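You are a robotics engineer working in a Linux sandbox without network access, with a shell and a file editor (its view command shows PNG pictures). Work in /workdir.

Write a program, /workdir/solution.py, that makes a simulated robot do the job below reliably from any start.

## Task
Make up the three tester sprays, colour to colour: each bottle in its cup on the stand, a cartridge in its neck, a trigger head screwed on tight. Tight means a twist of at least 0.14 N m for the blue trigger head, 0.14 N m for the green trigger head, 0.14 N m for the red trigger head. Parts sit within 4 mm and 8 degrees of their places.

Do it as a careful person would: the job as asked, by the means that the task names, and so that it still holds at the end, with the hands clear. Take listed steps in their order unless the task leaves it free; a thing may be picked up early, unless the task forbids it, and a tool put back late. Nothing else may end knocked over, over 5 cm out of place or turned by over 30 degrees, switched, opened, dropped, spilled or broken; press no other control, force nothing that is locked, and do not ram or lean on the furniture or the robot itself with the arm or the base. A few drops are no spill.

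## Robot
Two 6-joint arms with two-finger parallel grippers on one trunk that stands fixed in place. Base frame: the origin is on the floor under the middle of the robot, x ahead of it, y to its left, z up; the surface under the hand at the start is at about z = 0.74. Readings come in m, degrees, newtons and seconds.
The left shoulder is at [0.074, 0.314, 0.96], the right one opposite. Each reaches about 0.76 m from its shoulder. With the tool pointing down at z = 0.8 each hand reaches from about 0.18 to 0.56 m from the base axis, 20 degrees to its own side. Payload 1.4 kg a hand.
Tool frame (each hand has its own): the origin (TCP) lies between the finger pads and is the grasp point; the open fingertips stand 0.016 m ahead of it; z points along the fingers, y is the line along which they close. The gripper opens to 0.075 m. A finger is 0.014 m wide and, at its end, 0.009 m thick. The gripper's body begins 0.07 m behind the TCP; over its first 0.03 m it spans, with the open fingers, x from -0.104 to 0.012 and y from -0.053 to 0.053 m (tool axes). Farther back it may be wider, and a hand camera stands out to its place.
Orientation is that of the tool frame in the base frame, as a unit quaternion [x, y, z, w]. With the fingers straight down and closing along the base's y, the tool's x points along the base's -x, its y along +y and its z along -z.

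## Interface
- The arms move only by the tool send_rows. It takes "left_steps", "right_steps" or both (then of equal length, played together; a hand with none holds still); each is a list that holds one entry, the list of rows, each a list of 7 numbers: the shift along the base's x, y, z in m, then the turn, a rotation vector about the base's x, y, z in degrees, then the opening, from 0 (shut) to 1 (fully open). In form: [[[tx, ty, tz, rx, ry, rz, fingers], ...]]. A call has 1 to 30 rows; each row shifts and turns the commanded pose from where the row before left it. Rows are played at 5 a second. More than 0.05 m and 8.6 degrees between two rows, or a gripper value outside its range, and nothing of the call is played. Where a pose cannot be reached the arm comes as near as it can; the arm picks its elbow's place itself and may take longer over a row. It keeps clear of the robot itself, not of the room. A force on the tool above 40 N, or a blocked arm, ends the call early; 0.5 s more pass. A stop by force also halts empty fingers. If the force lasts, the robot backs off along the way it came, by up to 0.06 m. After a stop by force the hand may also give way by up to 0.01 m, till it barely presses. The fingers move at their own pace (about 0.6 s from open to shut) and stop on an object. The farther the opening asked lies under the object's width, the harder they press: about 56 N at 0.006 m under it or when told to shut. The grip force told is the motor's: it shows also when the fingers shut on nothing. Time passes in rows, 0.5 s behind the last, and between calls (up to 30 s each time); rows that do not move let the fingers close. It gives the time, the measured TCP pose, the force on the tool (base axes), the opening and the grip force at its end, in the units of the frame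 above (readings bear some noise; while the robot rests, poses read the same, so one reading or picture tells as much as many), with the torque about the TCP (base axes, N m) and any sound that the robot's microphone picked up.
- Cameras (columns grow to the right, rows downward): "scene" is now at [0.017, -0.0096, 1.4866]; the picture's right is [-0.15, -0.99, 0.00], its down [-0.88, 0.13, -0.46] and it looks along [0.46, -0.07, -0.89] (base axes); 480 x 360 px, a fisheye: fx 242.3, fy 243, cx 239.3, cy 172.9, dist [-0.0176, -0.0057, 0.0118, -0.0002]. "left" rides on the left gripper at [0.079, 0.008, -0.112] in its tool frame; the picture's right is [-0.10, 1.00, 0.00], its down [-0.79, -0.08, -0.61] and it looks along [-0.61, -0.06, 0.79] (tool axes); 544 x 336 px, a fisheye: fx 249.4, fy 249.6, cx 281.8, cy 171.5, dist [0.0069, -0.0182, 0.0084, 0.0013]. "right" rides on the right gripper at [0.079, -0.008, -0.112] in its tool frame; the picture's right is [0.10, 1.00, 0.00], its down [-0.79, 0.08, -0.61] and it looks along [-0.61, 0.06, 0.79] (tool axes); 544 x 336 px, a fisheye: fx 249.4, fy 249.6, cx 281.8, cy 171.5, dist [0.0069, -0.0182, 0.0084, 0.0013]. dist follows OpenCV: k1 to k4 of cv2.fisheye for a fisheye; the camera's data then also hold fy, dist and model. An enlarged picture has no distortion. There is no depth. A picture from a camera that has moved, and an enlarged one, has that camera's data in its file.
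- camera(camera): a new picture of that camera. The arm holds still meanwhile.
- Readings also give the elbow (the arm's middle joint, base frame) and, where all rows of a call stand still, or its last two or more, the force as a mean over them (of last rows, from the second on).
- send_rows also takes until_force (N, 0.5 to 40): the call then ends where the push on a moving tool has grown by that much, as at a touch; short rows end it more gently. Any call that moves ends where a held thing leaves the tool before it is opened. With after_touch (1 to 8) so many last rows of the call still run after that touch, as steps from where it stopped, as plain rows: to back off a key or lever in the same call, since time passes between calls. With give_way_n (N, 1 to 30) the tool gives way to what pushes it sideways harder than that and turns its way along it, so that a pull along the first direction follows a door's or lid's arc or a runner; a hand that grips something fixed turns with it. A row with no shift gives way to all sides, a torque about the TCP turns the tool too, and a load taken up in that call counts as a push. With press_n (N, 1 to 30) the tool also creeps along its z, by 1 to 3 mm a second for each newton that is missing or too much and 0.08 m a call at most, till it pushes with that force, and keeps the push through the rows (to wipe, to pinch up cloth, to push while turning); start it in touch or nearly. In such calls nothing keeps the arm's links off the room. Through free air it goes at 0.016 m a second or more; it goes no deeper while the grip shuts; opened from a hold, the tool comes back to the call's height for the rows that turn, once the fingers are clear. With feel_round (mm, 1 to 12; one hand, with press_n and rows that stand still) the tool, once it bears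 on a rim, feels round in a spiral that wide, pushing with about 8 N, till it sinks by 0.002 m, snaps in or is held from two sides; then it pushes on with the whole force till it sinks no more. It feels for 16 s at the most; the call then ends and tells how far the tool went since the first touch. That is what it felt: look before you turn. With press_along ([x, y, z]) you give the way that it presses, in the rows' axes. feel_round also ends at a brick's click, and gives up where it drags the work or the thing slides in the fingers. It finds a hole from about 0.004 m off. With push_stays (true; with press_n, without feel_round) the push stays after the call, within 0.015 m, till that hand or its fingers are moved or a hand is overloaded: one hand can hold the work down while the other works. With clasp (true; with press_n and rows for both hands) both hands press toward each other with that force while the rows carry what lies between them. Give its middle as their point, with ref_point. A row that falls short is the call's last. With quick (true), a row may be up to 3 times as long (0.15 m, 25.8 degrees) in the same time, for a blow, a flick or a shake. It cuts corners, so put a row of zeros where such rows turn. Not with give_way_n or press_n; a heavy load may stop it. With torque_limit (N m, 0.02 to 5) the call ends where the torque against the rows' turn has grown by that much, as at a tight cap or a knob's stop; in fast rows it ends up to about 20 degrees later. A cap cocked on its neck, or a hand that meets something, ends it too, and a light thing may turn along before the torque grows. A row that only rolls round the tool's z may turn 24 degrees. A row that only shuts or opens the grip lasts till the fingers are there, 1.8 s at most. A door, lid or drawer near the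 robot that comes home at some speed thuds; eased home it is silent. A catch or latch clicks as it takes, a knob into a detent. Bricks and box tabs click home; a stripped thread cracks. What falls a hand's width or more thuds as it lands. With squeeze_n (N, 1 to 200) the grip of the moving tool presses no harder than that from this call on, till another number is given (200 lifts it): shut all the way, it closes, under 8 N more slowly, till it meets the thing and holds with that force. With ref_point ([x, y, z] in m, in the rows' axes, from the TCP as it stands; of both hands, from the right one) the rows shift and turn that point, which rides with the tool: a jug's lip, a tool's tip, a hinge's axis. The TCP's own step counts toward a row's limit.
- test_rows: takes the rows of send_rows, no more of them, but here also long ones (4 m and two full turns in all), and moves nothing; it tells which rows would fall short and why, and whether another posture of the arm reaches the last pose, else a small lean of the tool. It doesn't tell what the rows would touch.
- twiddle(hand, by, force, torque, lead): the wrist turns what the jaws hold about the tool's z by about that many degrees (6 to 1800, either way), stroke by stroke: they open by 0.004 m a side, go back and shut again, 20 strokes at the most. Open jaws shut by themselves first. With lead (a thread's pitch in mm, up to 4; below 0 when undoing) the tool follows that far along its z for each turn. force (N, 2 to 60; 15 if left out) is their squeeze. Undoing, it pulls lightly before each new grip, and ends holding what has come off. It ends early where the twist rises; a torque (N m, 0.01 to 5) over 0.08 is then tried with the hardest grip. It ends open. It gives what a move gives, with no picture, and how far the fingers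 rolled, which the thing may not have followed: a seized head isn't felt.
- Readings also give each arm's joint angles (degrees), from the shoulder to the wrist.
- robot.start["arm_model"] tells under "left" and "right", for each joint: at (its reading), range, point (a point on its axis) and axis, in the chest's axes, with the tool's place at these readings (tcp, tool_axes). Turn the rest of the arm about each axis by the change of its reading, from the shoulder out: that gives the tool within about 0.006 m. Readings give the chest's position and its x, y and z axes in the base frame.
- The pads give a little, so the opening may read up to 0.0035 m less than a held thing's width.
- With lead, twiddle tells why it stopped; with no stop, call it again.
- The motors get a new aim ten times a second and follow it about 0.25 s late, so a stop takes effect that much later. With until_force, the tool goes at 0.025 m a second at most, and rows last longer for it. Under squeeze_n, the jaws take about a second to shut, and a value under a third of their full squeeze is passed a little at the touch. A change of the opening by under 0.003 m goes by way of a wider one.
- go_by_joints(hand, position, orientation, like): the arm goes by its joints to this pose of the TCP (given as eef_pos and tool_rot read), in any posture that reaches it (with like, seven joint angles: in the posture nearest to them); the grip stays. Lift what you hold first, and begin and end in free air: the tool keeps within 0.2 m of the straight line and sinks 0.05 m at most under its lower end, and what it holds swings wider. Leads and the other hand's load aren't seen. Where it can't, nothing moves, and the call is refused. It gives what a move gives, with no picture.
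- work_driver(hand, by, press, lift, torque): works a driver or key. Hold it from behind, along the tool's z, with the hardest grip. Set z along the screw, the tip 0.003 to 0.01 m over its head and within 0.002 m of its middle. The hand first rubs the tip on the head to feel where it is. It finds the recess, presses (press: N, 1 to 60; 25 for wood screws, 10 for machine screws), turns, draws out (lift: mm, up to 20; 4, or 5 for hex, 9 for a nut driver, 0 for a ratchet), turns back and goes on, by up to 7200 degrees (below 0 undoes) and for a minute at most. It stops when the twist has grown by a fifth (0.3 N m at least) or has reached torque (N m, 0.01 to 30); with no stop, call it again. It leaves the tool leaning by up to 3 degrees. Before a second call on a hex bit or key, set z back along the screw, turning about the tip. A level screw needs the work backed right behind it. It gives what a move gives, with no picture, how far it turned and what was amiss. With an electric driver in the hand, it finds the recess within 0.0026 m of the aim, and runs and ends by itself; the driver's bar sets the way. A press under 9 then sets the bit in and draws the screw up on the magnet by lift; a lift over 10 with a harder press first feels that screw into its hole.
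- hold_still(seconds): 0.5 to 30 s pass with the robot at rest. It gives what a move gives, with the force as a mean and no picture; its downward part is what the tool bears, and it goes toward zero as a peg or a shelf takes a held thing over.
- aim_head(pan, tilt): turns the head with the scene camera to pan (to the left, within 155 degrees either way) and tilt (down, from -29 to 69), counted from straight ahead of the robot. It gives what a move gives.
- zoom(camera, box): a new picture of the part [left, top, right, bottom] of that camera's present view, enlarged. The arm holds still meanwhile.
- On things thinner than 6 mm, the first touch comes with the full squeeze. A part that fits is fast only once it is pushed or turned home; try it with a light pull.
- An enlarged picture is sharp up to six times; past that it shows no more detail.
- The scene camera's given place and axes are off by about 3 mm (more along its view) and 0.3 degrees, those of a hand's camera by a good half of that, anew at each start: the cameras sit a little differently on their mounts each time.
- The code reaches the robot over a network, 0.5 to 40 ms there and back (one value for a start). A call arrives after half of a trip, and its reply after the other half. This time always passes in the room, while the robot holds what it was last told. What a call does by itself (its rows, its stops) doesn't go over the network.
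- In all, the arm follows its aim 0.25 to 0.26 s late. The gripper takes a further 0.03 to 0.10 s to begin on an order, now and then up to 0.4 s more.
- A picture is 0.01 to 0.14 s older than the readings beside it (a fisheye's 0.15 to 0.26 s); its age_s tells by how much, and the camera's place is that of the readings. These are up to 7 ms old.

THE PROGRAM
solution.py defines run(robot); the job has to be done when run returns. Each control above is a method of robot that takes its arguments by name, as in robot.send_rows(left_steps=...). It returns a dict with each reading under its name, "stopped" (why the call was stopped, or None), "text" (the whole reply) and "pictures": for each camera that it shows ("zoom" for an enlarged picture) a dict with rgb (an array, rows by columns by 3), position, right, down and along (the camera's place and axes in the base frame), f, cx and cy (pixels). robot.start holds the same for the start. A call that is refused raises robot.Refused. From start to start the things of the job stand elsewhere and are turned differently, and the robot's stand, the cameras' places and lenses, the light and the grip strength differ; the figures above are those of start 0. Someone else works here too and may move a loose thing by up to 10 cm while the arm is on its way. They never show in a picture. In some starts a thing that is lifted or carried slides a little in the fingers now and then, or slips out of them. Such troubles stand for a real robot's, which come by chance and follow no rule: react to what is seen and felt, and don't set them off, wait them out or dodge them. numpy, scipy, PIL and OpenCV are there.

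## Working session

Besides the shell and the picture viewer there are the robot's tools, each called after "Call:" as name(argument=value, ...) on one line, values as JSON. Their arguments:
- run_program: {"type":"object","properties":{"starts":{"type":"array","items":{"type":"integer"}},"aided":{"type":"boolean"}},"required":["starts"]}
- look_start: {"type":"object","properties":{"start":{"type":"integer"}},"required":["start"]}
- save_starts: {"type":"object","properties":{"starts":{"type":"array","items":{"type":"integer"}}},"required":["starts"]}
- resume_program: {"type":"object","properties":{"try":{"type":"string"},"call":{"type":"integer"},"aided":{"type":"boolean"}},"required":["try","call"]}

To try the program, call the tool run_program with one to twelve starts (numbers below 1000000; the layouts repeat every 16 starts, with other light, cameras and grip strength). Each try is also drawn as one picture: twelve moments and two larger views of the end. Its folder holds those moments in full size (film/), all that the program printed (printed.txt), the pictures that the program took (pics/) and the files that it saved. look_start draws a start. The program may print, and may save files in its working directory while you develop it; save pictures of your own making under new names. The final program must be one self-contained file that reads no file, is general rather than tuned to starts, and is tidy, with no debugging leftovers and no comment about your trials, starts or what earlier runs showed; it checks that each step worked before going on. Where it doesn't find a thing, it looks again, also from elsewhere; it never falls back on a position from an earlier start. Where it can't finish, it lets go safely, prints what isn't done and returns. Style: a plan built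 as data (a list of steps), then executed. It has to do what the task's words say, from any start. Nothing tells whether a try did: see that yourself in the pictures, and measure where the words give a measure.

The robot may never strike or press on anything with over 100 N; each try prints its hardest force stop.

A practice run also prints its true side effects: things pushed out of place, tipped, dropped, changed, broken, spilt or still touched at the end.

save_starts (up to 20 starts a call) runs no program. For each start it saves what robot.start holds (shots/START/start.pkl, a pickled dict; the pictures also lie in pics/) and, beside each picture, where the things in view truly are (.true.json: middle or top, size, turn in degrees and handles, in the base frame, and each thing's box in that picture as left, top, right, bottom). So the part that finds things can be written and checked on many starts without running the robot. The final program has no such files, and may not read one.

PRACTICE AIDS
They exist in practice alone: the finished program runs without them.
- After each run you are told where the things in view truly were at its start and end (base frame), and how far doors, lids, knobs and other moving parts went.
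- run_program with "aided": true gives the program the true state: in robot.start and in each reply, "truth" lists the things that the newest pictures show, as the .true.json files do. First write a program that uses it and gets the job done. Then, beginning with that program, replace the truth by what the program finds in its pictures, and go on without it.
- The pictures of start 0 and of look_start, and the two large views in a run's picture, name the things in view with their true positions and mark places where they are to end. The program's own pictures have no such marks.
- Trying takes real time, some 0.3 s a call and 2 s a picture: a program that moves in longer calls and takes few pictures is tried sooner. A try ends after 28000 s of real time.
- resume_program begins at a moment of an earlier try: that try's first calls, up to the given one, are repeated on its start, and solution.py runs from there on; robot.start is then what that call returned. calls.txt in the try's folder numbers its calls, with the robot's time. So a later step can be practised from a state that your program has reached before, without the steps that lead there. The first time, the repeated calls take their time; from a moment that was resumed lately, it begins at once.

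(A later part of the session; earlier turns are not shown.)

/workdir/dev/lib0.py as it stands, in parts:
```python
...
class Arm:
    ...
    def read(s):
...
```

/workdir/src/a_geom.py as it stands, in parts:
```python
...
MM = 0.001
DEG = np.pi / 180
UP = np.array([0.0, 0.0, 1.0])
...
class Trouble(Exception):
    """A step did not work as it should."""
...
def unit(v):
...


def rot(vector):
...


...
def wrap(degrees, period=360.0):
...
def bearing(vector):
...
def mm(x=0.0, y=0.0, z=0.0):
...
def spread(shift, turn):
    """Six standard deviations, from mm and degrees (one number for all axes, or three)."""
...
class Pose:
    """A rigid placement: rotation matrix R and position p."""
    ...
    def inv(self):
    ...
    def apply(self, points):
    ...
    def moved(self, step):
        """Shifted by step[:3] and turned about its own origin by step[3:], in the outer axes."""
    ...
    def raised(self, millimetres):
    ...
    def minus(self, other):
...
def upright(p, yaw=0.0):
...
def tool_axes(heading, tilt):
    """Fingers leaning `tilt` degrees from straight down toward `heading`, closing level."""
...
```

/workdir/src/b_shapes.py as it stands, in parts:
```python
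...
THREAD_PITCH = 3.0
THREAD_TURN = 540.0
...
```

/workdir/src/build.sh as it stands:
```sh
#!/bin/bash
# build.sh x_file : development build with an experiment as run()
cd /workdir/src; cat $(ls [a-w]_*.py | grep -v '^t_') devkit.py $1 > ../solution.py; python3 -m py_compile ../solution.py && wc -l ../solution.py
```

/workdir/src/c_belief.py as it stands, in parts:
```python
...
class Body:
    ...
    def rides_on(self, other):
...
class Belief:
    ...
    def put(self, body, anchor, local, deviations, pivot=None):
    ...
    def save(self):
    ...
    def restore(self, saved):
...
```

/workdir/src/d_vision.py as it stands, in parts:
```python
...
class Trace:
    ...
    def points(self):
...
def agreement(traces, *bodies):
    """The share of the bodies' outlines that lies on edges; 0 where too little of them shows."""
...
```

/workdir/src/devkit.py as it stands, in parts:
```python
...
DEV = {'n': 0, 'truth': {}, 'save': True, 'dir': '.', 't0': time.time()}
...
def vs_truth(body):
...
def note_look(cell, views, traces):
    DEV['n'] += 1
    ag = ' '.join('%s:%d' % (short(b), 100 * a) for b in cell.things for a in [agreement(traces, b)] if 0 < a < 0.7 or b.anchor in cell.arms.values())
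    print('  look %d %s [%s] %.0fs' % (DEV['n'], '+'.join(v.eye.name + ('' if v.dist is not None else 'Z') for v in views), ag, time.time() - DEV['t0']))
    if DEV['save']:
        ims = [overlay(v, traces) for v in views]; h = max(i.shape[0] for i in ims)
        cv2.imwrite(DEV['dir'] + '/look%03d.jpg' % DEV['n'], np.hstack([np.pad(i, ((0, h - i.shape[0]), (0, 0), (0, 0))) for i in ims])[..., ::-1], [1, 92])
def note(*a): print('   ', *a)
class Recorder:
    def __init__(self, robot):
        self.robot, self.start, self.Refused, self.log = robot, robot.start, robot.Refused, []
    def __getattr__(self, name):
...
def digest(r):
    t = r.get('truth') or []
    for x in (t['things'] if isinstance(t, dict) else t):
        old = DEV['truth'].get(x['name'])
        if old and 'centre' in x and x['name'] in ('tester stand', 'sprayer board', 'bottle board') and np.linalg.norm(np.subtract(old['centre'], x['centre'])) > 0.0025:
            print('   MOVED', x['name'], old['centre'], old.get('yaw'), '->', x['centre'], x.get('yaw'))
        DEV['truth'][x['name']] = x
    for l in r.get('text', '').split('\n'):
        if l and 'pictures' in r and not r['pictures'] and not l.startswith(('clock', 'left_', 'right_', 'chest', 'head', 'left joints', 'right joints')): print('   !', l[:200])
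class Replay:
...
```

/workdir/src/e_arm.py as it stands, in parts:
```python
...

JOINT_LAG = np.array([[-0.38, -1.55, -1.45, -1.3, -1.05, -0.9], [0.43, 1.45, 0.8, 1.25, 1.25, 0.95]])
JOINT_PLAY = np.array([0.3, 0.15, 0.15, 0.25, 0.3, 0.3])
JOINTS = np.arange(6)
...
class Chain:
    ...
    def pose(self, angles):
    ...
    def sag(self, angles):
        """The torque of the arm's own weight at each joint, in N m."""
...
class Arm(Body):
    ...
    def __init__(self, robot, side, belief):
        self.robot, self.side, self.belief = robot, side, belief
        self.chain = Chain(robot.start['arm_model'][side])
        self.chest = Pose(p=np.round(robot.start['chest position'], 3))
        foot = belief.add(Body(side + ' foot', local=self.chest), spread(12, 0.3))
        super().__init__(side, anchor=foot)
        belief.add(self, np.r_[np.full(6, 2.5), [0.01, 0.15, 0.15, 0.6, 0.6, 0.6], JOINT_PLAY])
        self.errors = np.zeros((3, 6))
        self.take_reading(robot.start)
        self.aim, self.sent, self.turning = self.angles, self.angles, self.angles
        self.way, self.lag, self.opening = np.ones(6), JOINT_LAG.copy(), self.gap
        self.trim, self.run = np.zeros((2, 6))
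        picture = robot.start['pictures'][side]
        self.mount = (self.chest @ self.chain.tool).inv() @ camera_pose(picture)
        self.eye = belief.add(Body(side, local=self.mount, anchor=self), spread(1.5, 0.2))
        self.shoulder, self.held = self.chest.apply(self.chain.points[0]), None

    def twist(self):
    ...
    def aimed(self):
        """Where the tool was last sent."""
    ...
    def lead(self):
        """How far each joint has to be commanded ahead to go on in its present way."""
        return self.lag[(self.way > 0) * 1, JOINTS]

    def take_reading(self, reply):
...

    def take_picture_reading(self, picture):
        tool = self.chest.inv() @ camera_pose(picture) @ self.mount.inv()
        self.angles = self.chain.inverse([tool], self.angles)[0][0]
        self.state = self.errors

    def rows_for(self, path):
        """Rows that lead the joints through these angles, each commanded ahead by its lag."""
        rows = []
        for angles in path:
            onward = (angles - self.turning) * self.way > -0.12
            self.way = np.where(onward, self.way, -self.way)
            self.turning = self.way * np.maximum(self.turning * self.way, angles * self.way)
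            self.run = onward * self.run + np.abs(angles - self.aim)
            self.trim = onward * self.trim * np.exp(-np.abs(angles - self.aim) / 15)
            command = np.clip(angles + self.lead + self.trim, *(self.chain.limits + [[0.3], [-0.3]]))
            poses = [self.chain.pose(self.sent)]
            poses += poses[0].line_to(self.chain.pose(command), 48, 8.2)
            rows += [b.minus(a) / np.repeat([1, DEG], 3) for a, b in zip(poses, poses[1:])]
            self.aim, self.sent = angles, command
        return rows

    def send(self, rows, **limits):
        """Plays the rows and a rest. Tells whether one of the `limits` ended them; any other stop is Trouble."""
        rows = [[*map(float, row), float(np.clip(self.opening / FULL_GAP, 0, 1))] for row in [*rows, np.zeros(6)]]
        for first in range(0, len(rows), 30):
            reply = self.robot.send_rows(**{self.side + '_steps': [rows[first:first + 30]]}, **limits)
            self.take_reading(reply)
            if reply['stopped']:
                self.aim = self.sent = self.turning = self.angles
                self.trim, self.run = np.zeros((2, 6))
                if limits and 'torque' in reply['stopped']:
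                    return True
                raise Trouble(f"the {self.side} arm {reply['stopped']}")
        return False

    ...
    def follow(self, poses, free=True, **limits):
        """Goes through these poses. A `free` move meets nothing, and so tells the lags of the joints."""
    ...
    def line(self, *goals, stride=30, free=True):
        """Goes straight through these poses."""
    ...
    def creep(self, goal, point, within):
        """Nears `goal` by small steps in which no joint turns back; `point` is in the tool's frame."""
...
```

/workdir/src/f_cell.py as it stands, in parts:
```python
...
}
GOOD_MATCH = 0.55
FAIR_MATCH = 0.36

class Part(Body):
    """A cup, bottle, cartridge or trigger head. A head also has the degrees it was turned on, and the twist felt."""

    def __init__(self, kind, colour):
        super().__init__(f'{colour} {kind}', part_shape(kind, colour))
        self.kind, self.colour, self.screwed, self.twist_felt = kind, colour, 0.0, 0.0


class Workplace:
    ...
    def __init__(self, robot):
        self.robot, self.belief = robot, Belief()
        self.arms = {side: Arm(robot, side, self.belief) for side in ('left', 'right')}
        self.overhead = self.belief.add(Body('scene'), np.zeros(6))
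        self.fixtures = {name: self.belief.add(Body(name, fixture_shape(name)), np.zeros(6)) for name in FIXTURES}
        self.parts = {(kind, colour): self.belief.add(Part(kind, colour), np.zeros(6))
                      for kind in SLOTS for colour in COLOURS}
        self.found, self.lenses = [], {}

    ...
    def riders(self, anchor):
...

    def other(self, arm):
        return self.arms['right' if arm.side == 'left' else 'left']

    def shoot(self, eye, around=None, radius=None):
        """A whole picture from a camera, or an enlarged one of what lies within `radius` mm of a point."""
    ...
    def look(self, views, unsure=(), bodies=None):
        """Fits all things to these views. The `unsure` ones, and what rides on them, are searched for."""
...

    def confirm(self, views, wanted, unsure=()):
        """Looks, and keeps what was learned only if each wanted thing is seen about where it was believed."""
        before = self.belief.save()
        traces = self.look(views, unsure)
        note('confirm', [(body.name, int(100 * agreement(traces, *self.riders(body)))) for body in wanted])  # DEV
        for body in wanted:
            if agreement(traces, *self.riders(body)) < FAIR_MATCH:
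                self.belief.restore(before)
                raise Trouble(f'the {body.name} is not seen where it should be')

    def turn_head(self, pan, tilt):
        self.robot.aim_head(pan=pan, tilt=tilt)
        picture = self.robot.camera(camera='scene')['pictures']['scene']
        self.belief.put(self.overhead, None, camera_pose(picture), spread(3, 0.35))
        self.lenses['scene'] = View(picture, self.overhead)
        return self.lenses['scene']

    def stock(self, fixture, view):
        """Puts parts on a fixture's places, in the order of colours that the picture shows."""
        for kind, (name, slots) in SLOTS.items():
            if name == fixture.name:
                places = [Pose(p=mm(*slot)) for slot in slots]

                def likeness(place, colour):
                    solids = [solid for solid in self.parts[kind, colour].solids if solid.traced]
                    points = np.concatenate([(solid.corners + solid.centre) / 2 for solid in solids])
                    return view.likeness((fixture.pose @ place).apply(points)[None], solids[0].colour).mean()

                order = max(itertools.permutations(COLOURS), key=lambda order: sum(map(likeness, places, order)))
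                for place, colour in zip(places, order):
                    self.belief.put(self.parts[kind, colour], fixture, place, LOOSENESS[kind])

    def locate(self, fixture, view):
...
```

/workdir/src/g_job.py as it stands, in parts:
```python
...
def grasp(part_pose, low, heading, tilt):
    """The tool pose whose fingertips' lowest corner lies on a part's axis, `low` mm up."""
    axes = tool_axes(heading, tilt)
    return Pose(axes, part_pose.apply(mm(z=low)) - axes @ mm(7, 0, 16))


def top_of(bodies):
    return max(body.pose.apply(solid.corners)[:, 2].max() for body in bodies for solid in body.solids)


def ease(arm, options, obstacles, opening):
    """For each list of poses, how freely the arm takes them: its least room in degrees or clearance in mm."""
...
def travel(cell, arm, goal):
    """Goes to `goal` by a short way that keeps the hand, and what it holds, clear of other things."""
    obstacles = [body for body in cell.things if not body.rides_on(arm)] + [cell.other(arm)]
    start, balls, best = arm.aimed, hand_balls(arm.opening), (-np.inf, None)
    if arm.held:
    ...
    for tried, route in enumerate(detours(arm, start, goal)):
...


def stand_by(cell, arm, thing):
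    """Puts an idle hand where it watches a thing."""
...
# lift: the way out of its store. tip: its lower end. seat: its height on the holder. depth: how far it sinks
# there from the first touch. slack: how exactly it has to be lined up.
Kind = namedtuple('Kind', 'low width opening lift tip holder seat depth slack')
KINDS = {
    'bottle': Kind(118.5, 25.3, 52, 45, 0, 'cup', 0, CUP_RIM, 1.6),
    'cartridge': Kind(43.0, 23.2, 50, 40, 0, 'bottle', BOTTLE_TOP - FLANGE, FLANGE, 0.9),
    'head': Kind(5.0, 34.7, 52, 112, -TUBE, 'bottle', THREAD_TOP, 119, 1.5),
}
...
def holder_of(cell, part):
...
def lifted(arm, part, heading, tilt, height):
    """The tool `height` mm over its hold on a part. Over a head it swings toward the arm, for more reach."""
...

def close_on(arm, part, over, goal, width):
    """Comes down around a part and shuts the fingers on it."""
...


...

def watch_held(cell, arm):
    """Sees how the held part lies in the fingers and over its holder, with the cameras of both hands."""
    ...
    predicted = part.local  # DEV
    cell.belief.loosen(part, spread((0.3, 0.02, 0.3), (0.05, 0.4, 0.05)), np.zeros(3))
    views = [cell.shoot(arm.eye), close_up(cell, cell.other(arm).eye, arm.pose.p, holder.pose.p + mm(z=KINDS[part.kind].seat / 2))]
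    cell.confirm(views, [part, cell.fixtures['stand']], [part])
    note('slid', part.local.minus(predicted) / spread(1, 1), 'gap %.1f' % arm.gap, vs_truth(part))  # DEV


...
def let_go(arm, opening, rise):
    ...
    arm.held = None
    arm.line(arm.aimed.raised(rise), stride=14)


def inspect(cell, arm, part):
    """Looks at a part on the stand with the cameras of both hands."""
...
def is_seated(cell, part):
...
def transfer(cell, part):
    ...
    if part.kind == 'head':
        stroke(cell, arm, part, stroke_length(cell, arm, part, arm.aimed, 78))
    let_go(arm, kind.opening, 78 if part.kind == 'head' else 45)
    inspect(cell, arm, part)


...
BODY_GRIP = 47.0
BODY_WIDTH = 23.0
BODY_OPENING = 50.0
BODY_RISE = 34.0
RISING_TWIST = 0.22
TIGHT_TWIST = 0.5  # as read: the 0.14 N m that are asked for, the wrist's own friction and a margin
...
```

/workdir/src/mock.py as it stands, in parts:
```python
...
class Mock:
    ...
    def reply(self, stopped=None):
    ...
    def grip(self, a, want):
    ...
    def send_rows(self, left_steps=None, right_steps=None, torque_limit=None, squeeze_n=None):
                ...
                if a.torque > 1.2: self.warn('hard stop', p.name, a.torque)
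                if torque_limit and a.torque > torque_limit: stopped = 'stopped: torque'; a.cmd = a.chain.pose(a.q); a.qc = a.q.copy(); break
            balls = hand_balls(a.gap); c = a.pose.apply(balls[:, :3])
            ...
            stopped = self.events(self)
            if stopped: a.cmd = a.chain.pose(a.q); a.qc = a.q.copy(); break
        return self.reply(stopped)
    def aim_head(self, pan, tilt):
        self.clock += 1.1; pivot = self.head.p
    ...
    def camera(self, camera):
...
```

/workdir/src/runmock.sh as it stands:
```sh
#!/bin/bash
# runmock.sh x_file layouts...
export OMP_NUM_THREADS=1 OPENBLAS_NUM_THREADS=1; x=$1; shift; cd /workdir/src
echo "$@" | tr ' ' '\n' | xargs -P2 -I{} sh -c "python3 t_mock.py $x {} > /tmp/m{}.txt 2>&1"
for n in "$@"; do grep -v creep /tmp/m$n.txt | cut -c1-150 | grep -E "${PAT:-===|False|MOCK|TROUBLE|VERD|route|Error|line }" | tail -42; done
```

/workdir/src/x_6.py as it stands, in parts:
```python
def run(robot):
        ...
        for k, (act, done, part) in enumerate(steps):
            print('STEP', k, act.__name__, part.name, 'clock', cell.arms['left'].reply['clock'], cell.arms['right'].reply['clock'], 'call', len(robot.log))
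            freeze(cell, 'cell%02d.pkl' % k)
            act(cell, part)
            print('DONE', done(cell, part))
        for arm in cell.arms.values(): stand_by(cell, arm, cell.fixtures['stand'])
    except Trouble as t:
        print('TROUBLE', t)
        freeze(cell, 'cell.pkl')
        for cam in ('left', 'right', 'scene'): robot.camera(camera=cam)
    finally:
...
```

```bash
cd /workdir/src; cp -r . /tmp/src_014; python3 - <<'E'
import re
def sub(f,a,b,n=1):
    s=open(f).read(); assert s.count(a)>=1,(f,a); open(f,'w').write(s.replace(a,b) if n==0 else s.replace(a,b,n))
f='e_arm.py'
sub(f,"[[-0.38, -1.55, -1.45, -1.3, -1.05, -0.9], [0.43, 1.45, 0.8, 1.25, 1.25, 0.95]])\n","[[-0.4, -1.8, -1.45, -1.35, -1.05, -0.9], [0.43, 1.45, 0.85, 1.3, 1.2, 1.0]])\nLAG_PER_LOAD = np.array([0, 0.07, 0, 0, 0, 0])\n")
sub(f,"        self.shoulder, self.held = self.chest.apply(self.chain.points[0]), None\n","        self.shoulder, self.held, self.other = self.chest.apply(self.chain.points[0]), None, None\n")
sub(f,"return self.lag[(self.way > 0) * 1, JOINTS]\n","return self.lag[(self.way > 0) * 1, JOINTS] * (1 + LAG_PER_LOAD * (self.chain.sag(self.aim) - 8))\n")
sub(f,"""            command = np.clip(angles + self.lead + self.trim, *(self.chain.limits + [[0.3], [-0.3]]))
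""","""            self.aim = angles
            command = np.clip(angles + self.lead + self.trim, *(self.chain.limits + [[0.3], [-0.3]]))
""")
sub(f,"            self.aim, self.sent = angles, command\n","            self.sent = command\n")
sub(f,"""                self.aim = self.sent = self.turning = self.angles
                self.trim, self.run = np.zeros((2, 6))
""","""                self.start_from(reply)
                self.other.start_from(reply)
""")
sub(f,"""        self.take_reading(robot.start)
        self.aim, self.sent, self.turning = self.angles, self.angles, self.angles
        self.way, self.lag, self.opening = np.ones(6), JOINT_LAG.copy(), self.gap
        self.trim, self.run = np.zeros((2, 6))
""","""        self.start_from(robot.start)
        self.way, self.lag, self.opening = np.ones(6), JOINT_LAG.copy(), self.gap
""")
sub(f,"""    def take_picture_reading(self""","""    def start_from(self, reply):
        \"\"\"At the start and after a stop of either arm, the commanded pose is the measured one.\"\"\"
        self.take_reading(reply)
        self.aim = self.sent = self.turning = self.angles
        self.trim, self.run = np.zeros((2, 6))

    def take_picture_reading(self""")
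f='f_cell.py'
sub(f,"""    def other(self, arm):
        return self.arms['right' if arm.side == 'left' else 'left']

""","")
sub(f,"""        self.overhead =""","""        self.arms['left'].other, self.arms['right'].other = self.arms['right'], self.arms['left']
        self.overhead =""")
s=open(f).read(); a=s.index("    def confirm("); b=s.index("    def turn_head")
s=s[:a]+'''    def confirm(self, views, wanted, unsure=()):
        """Looks, and keeps what was learned only if each wanted thing is seen about where it was believed.

        Unless they match at once, the wanted things are also searched for as if they had slid.
        """
        before, best = self.belief.save(), None
        for slid in (False, True):
            self.belief.restore(before)
            for body in wanted if slid else ():
                self.loosen(body, 1.0)
            traces = self.look(views, wanted if slid else unsure)
            matches = [agreement(traces, *self.riders(body)) for body in wanted]
            note('confirm', slid, [(body.name, int(100 * match)) for body, match in zip(wanted, matches)])  # DEV
            if best is None or sum(matches) > sum(best[0]) + 0.1:
                best = matches, self.belief.save()
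                note('SLID') if slid else 0  # DEV
            if min(matches) > CLOSE_MATCH:
                break
        self.belief.restore(best[1] if min(best[0]) > FAIR_MATCH else before)
        if min(best[0]) <= FAIR_MATCH:
            raise Trouble(f'the {wanted[np.argmin(best[0])].name} is not seen where it should be')

    def loosen(self, body, share):
        """A thing may have slid: in the fingers, in its holder or over the counter."""
        if isinstance(body.anchor, Arm):
            self.belief.loosen(body, share * spread((4, 0.2, 4), (0.5, 7, 0.5)), np.zeros(3))
        elif body.anchor:
            self.belief.loosen(body, share * spread(2, (3, 3, 10 * (body.kind != 'cartridge'))))
        else:
            self.belief.loosen(body, share * spread((8, 8, 0), (0, 0, 3)))

'''+s[b:]
s=s.replace("GOOD_MATCH = 0.55\n","CLOSE_MATCH = 0.75\nGOOD_MATCH = 0.55\n")
s=s.replace('A head also has the degrees it was turned on, and the twist felt.','A head also has the degrees it was turned on, and whether it came tight.').replace("self.screwed, self.twist_felt = kind, colour, 0.0, 0.0","self.screwed, self.tight = kind, colour, 0.0, False")
open(f,'w').write(s)
f='g_job.py'
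sub(f,"cell.other(arm)","arm.other",0)
sub(f,'''    """The tool pose whose fingertips' lowest corner lies on a part's axis, `low` mm up."""
    axes = tool_axes(heading, tilt)
    return Pose(axes, part_pose.apply(mm(z=low)) - axes @ mm(7, 0, 16))
''','''    """The tool pose with the fingertips on an upright part's axis and their lowest corner `low` mm up."""
    axes = tool_axes(heading, tilt)
    return Pose(axes, part_pose.apply(mm(z=low - (axes @ [7, 0, 5])[2])) - axes @ mm(z=11))


def tipped(arm, pose, degrees):
    """The fingers lean this much more away from the shoulder, which lets the arm reach farther."""
    return pose.moved(np.r_[0, 0, 0, unit(np.cross(pose.p - arm.shoulder, UP)) * degrees * DEG])
''')
s=open(f).read(); a=s.index("def close_on("); b=s.index("def watch_held")
s=s[:a]+'''def close_on(arm, part, goal, width):
    """Shuts the fingers on a part, if they have come down around it."""
    note('at grip', arm.pose.minus(goal) / spread(1, 1))  # DEV
    if arm.pose.p[2] - goal.p[2] > 9 * MM:
        raise Trouble(f'the fingers do not get down around the {part.name}')
    gap = arm.grip(0)
    note('gap', round(gap, 1), arm.pose.minus(goal) / spread(1, 1), arm.reply[arm.side + '_grasp_force'], vs_truth(part))  # DEV
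    if abs(gap - width) > 3.5:
        raise Trouble(f'the {part.name} is not in the fingers')


def take(cell, arm, part, heading, tilt):
    kind, store = KINDS[part.kind], part.anchor
    above = (top_of([part]) - part.pose.p[2]) / MM + 18 - kind.low
    arm.opening = kind.opening
    for _ in range(3):
        over = lifted(arm, part, heading, tilt, above)
        if np.linalg.norm(over.p - arm.aimed.p) < 7 * MM:
            break
        travel(cell, arm, over)
        predicted = arm.pose.inv() @ part.pose  # DEV
        cell.confirm([cell.shoot(arm.eye)], [store, part])
        note('part moved by', (arm.pose.inv() @ part.pose).minus(predicted) / spread(1, 1), vs_truth(part))  # DEV
    arm.line(lifted(arm, part, heading, tilt, above - 4), lifted(arm, part, heading, tilt, 9), stride=12)
    predicted = arm.pose.inv() @ part.pose  # DEV
    cell.confirm([cell.shoot(arm.eye)], [part])
    note('part moved by', (arm.pose.inv() @ part.pose).minus(predicted) / spread(1, 1), vs_truth(part))  # DEV
    goal, out = (lifted(arm, part, heading, tilt, height) for height in (0, kind.lift))
    arm.line(goal.raised(1), stride=5)
    arm.creep(goal, np.zeros(3), 1.5)
    close_on(arm, part, goal, kind.width)
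    local = arm.pose.inv() @ part.pose
    local = Pose(rot([np.arcsin(local.R[1, 2]) * np.sign(local.R[2, 2]), 0, 0]) @ local.R, local.p * [1, 0, 1])
    cell.belief.put(part, arm, local, spread((1.5, 0.4, 1.5), (1, 2, 1)), np.zeros(3))
    cell.loosen(store, 0.2)
    arm.held = part
    arm.line(out, stride=14, free=False)


'''+s[b:]
s=s.replace("    cell.belief.loosen(part, spread((0.3, 0.02, 0.3), (0.05, 0.4, 0.05)), np.zeros(3))\n","    cell.loosen(part, 0.07)\n")
s=s.replace("[part, cell.fixtures['stand']], [part])","[cell.fixtures['stand'], part], [part])")
s=s.replace("""        stroke(cell, arm, part, stroke_length(cell, arm, part, arm.aimed, 78))
    let_go(arm, kind.opening, 78 if part.kind == 'head' else 45)
""","""        stroke(cell, arm, part, stroke_length(cell, arm, part, arm.aimed, kind.rise))
    let_go(arm, kind.opening, kind.rise)
""")
s=s.replace("arm.line(arm.aimed.raised(rise), stride=14)","arm.line(risen(arm, arm.aimed, rise), stride=14)")
s=s.replace("def top_of(","""def risen(arm, pose, rise):
    return tipped(arm, pose.raised(rise), 6)


def top_of(""")
s=s.replace("depth slack')","depth slack rise')").replace("CUP_RIM, 1.6)","CUP_RIM, 1.6, 45)").replace("FLANGE, 0.9)","FLANGE, 0.9, 45)").replace("119, 1.5)","119, 1.5, 78)")
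s=s.replace("slack: how exactly it has to be lined up.","slack: how exactly it has to be lined up. rise: the hand's way off it.")
a=s.index("RISING_TWIST =")
s=s[:a]+'''TIGHT_TWIST = 0.3  # beyond the joints' friction: the 0.14 N m that are asked for, and a margin


def stroke_length(cell, arm, head, start, rise):
    """How many degrees the hand can turn clockwise about a head from this pose, and still rise off it."""
    others = [body for body in cell.things if not body.rides_on(holder_of(cell, head))]
    turns = [start.turned(-angle, head.pose.p) for angle in range(0, 190, 5)]
    free = ease(arm, [[pose, risen(arm, pose, rise)] for pose in turns], others, BODY_OPENING) > 2.5
    return 5.0 * max(np.r_[free, False].argmin() - 1, 0)


def stroke(cell, arm, head, length):
    """Turns the gripped head clockwise by that many degrees, or till it is tight; slowly where it may come tight."""
    start, first = arm.aimed, arm.pose.heading
    quick = np.clip(THREAD_TURN - 50 - head.screwed, 0, length)
    angles = np.r_[np.arange(7, quick, 7), np.arange(quick + 2.5, length, 2.5), length]
    poses = [start.turned(-angle, head.pose.p).raised(-1.5 - angle * THREAD_PITCH / 360) for angle in angles]
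    head.tight = arm.follow(poses, free=False, torque_limit=TIGHT_TWIST)
    turned = first - arm.pose.heading
    head.screwed += turned
    head.local = head.local.turned(-turned, head.local.p).raised(-turned * THREAD_PITCH / 360)
    note('turned %.0f of %.0f, all %.0f' % (turned, length, head.screwed), head.tight, arm.pose.minus(arm.aimed)[:3] / MM, arm.reply[arm.side + '_force'], arm.twist_felt)  # DEV
    cell.belief.loosen(head, spread((0.2, 0.2, 0.8), (0.3, 0.3, 4)))
    cell.belief.loosen(head.anchor, spread((0.5, 0.5, 0.05), (0.4, 0.4, 3)))


def body_grasp(arm, head, heading, tilt, lean):
    """The fingers on the flanks of a head, facing along it as near to `heading` as that allows."""
    flush = heading + wrap(head.pose.yaw - heading, 180)
    return tipped(arm, grasp(upright(head.pose.p), BODY_GRIP, flush, tilt), lean)


def choose_stroke(cell, head, last):
    """The arm, and the heading, tilt and lean of its grip, for the longest stroke."""
    best = (-np.inf,)
    for arm, tilt, lean in itertools.product(cell.arms.values(), range(8, 60, 10), (0, 4)):
        start = body_grasp(arm, head, bearing(head.pose.p - arm.shoulder) + 30, tilt, lean)
        length = stroke_length(cell, arm, head, start, BODY_RISE)
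        worth = min(length, max(THREAD_TURN + 50 - head.screwed, 50)) * (1 - 0.15 * lean) * (1 + 0.15 * (arm is last))
        if length > 0 and worth - 0.05 * abs(tilt - 25) > best[0]:
            best = worth - 0.05 * abs(tilt - 25), arm, start.heading, tilt, lean
    if len(best) == 1:
        raise Trouble(f'neither hand can turn the {head.name}')
    return best[1:]


def is_tight(cell, head):
    return is_seated(cell, head) and head.tight and head.screwed > THREAD_TURN - 40


def tighten(cell, head):
    """Screws a head down stroke by stroke, with whichever hand can turn it the farthest."""
    arm = cell.arms['right']
    for _ in range(14):
        arm, *grip = choose_stroke(cell, head, arm)
        note('stroke', arm.side, np.round(grip), 'done', round(head.screwed))  # DEV
        stand_by(cell, arm.other, head)
        arm.opening = BODY_OPENING
        travel(cell, arm, risen(arm, body_grasp(arm, head, *grip), BODY_RISE))
        cell.confirm([cell.shoot(arm.eye)], [cell.fixtures['stand'], head], [head])
        note('head', head.local.p / MM, 'yaw %.1f' % head.local.yaw, vs_truth(head))  # DEV
        goal = body_grasp(arm, head, *grip)
        arm.line(risen(arm, goal, BODY_RISE - 6), goal.raised(1), stride=12)
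        close_on(arm, head, goal, BODY_WIDTH)
        stroke(cell, arm, head, stroke_length(cell, arm, head, arm.aimed, BODY_RISE))
        let_go(arm, BODY_OPENING, BODY_RISE)
        if is_tight(cell, head):
            break
    inspect(cell, arm, head)
'''
open(f,'w').write(s)
f='devkit.py'
sub(f,"def note(*a): print('   ', *a)","""def note(*a):
    if DEV['save']:
        with open('notes.txt', 'a') as f: print('   ', *a, file=f)
    else: print('   ', *a)""")
sub(f,"print('  look %d","note('look %d")
sub(f,"print('   MOVED'","note('MOVED'")
sub(f,"print('   !', l[:200])","note('!', l[:200])")
sub(f,"""        if old and 'centre' in x and x['name'] in ('tester stand', 'sprayer board', 'bottle board') and np.linalg.norm(np.subtract(old['centre'], x['centre'])) > 0.0025:""",
"""        loose = x['name'] in ('tester stand', 'sprayer board', 'bottle board') or x['name'].endswith(('tester bottle', 'cartridge', 'trigger head')) and max(old['centre'][2] if old else 0, x['centre'][2]) < {'bottle': .8165, 'cartridge': .78, 'head': .838}[x['name'].split()[-1]]
        if old and loose and np.linalg.norm(np.subtract(old['centre'], x['centre'])) > 0.0025:""")
sub('x_6.py',"print('STEP'","note('STEP'"); sub('x_6.py',"print('DONE', done(cell, part))","note('DONE', done(cell, part)); done(cell, part) or print('NOT DONE', part.name)")
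sub('x_6.py',"print('TROUBLE', t)","print('TROUBLE', t); note('TROUBLE', t)")
sub('x_6.py',"for cam in ('left', 'right', 'scene'): robot.camera(camera=cam)","robot.hold_still(seconds=1)\n        for cam in ('left', 'right', 'scene'): robot.camera(camera=cam)")
sub('mock.py',"if torque_limit and a.torque > torque_limit: stopped = 'stopped: torque'; a.cmd = a.chain.pose(a.q); a.qc = a.q.copy(); break","if torque_limit and a.torque > torque_limit: stopped = 'stopped: torque'; break")
sub('mock.py',"""            if stopped: a.cmd = a.chain.pose(a.q); a.qc = a.q.copy(); break
""","""            if stopped: break
        for a in self.arms.values() if stopped else (): a.cmd = a.chain.pose(a.q); a.qc = a.q.copy()
""")
sub('mock.py',"    def aim_head(","    def hold_still(self, seconds): self.clock += seconds; return self.reply()\n    def aim_head(")
E
PAT='===|DONE False|MOCK|TROUBLE|VERD|route|Error|line |stroke|turned|SLID' ./runmock.sh x_6.py 4 3 | cut -c1-70
```

```text
=== layout 4
    route 3 0
    turned 85 of 85, all 85 False [-0.23 -0.4  -4.74] [0, 0, 0] 0.12
    stroke left [-14.   8.   0.] done 85
    turned 130 of 130, all 215 False [-0.02  0.14  0.38] [0, 0, 0] 0.1
    stroke left [36.  8.  0.] done 215
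    turned 180 of 180, all 395 False [-0.08  0.03  0.4 ] [0, 0, 0] 0.1
    stroke left [36.  8.  0.] done 395
    turned 147 of 180, all 543 True [0. 0. 0.] [0, 0, 0] 0.60908506545
    turned 90 of 90, all 90 False [-0.17 -0.22 -2.99] [0, 0, 0] 0.12
    stroke left [-48.  28.   0.] done 90
    turned 65 of 65, all 155 False [-0.21 -0.35 -1.37] [0, 0, 0] 0.12
    stroke right [67. 38.  0.] done 155
    turned 105 of 105, all 260 False [ 0.08 -0.07 -2.6 ] [0, 0, 0] 0.1
    stroke left [-38.  28.   0.] done 260
    turned 75 of 75, all 335 False [-0.23 -0.28 -1.34] [0, 0, 0] 0.12
    stroke right [67. 38.  0.] done 335
    turned 105 of 105, all 440 False [ 0.05 -0.07 -2.38] [0, 0, 0] 0.1
    stroke left [-38.  28.   0.] done 440
    turned 75 of 75, all 515 False [-0.24 -0.22 -1.31] [0, 0, 0] 0.144
    stroke right [67. 28.  0.] done 515
    turned 27 of 100, all 543 True [0. 0. 0.] [0, 0, 0] 0.620257782176
    turned 105 of 105, all 105 False [-0.19 -0.21 -2.13] [0, 0, 0] 0.1
    stroke right [135.   8.   4.] done 105
    route 3 0
    turned 95 of 95, all 200 False [-0.02 -0.16 -2.55] [0, 0, 0] 0.12
    stroke right [40. 28.  0.] done 200
    turned 95 of 95, all 295 False [-0.04 -0.1  -1.79] [0, 0, 0] 0.12
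    stroke right [125.  18.   4.] done 295
    route 3 0
    turned 165 of 165, all 460 False [-0.11 -0.14 -1.79] [0, 0, 0] 0.1
    stroke right [140.   8.   4.] done 460
    route 8 0
    turned 83 of 100, all 542 True [0. 0. 0.] [0, 0, 0] 0.680657995443
VERDICT ok clock 454 calls 210 pics 99
=== layout 3
    route 3 0
    turned 40 of 40, all 40 False [-0.08 -0.04 -3.12] [0, 0, 0] 0.12
    stroke left [-8. 28.  0.] done 40
    turned 90 of 90, all 130 False [-0.03 -0.14 -1.69] [0, 0, 0] 0.12
    stroke right [82. 58.  0.] done 130
    turned 90 of 90, all 220 False [ 0.04  0.01 -2.57] [0, 0, 0] 0.12
    stroke left [-8. 28.  0.] done 220
    turned 90 of 90, all 310 False [-0.02 -0.11 -1.59] [0, 0, 0] 0.12
    stroke right [82. 58.  0.] done 310
    turned 90 of 90, all 400 False [ 0.03 -0.03 -2.04] [0, 0, 0] 0.12
    stroke left [-8. 28.  0.] done 400
    turned 90 of 90, all 490 False [-0.04 -0.12 -1.52] [0, 0, 0] 0.12
    stroke right [82. 58.  0.] done 490
    turned 53 of 90, all 542 True [0. 0. 0.] [0, 0, 0] 0.7109581565987
    turned 70 of 70, all 70 False [-0.06 -0.17 -0.79] [0, 0, 0] 0.12
    stroke left [-29.  38.   0.] done 70
    turned 80 of 80, all 150 False [ 0.18  0.04 -2.2 ] [0, 0, 0] 0.12
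    stroke right [71. 38.  0.] done 150
    turned 105 of 105, all 255 False [-0.04 -0.13 -1.38] [0, 0, 0] 0.1
    stroke left [-34.  38.   0.] done 255
    turned 80 of 80, all 335 False [ 0.13  0.05 -2.33] [0, 0, 0] 0.12
    stroke right [66. 38.  0.] done 335
    turned 100 of 100, all 435 False [-0.03 -0.14 -1.55] [0, 0, 0] 0.1
    stroke left [-34.  38.   0.] done 435
    turned 80 of 80, all 515 False [ 0.09  0.05 -2.28] [0, 0, 0] 0.146
    stroke right [66. 28.  0.] done 515
    turned 27 of 90, all 543 True [0. 0. 0.] [0, 0, 0] 0.6574985281008
    turned 90 of 90, all 90 False [-0.04  0.06  0.05] [0, 0, 0] 0.12
    stroke right [141.  18.   0.] done 90
    route 3 2
    turned 185 of 185, all 275 False [ 0.01 -0.08 -0.22] [0, 0, 0] 0.1
    stroke right [136.  28.   0.] done 275
    route 3 1
    turned 185 of 185, all 460 False [-0.01 -0.09 -0.06] [0, 0, 0] 0.1
    stroke right [131.  28.   0.] done 460
    route 3 2
    turned 83 of 185, all 542 True [0. 0. 0.] [0, 0, 0] 0.763499027892
VERDICT ok clock 484 calls 220 pics 101
```

```bash
cd /workdir/src; ./build.sh x_6.py
```

```text
1541 ../solution.py
```

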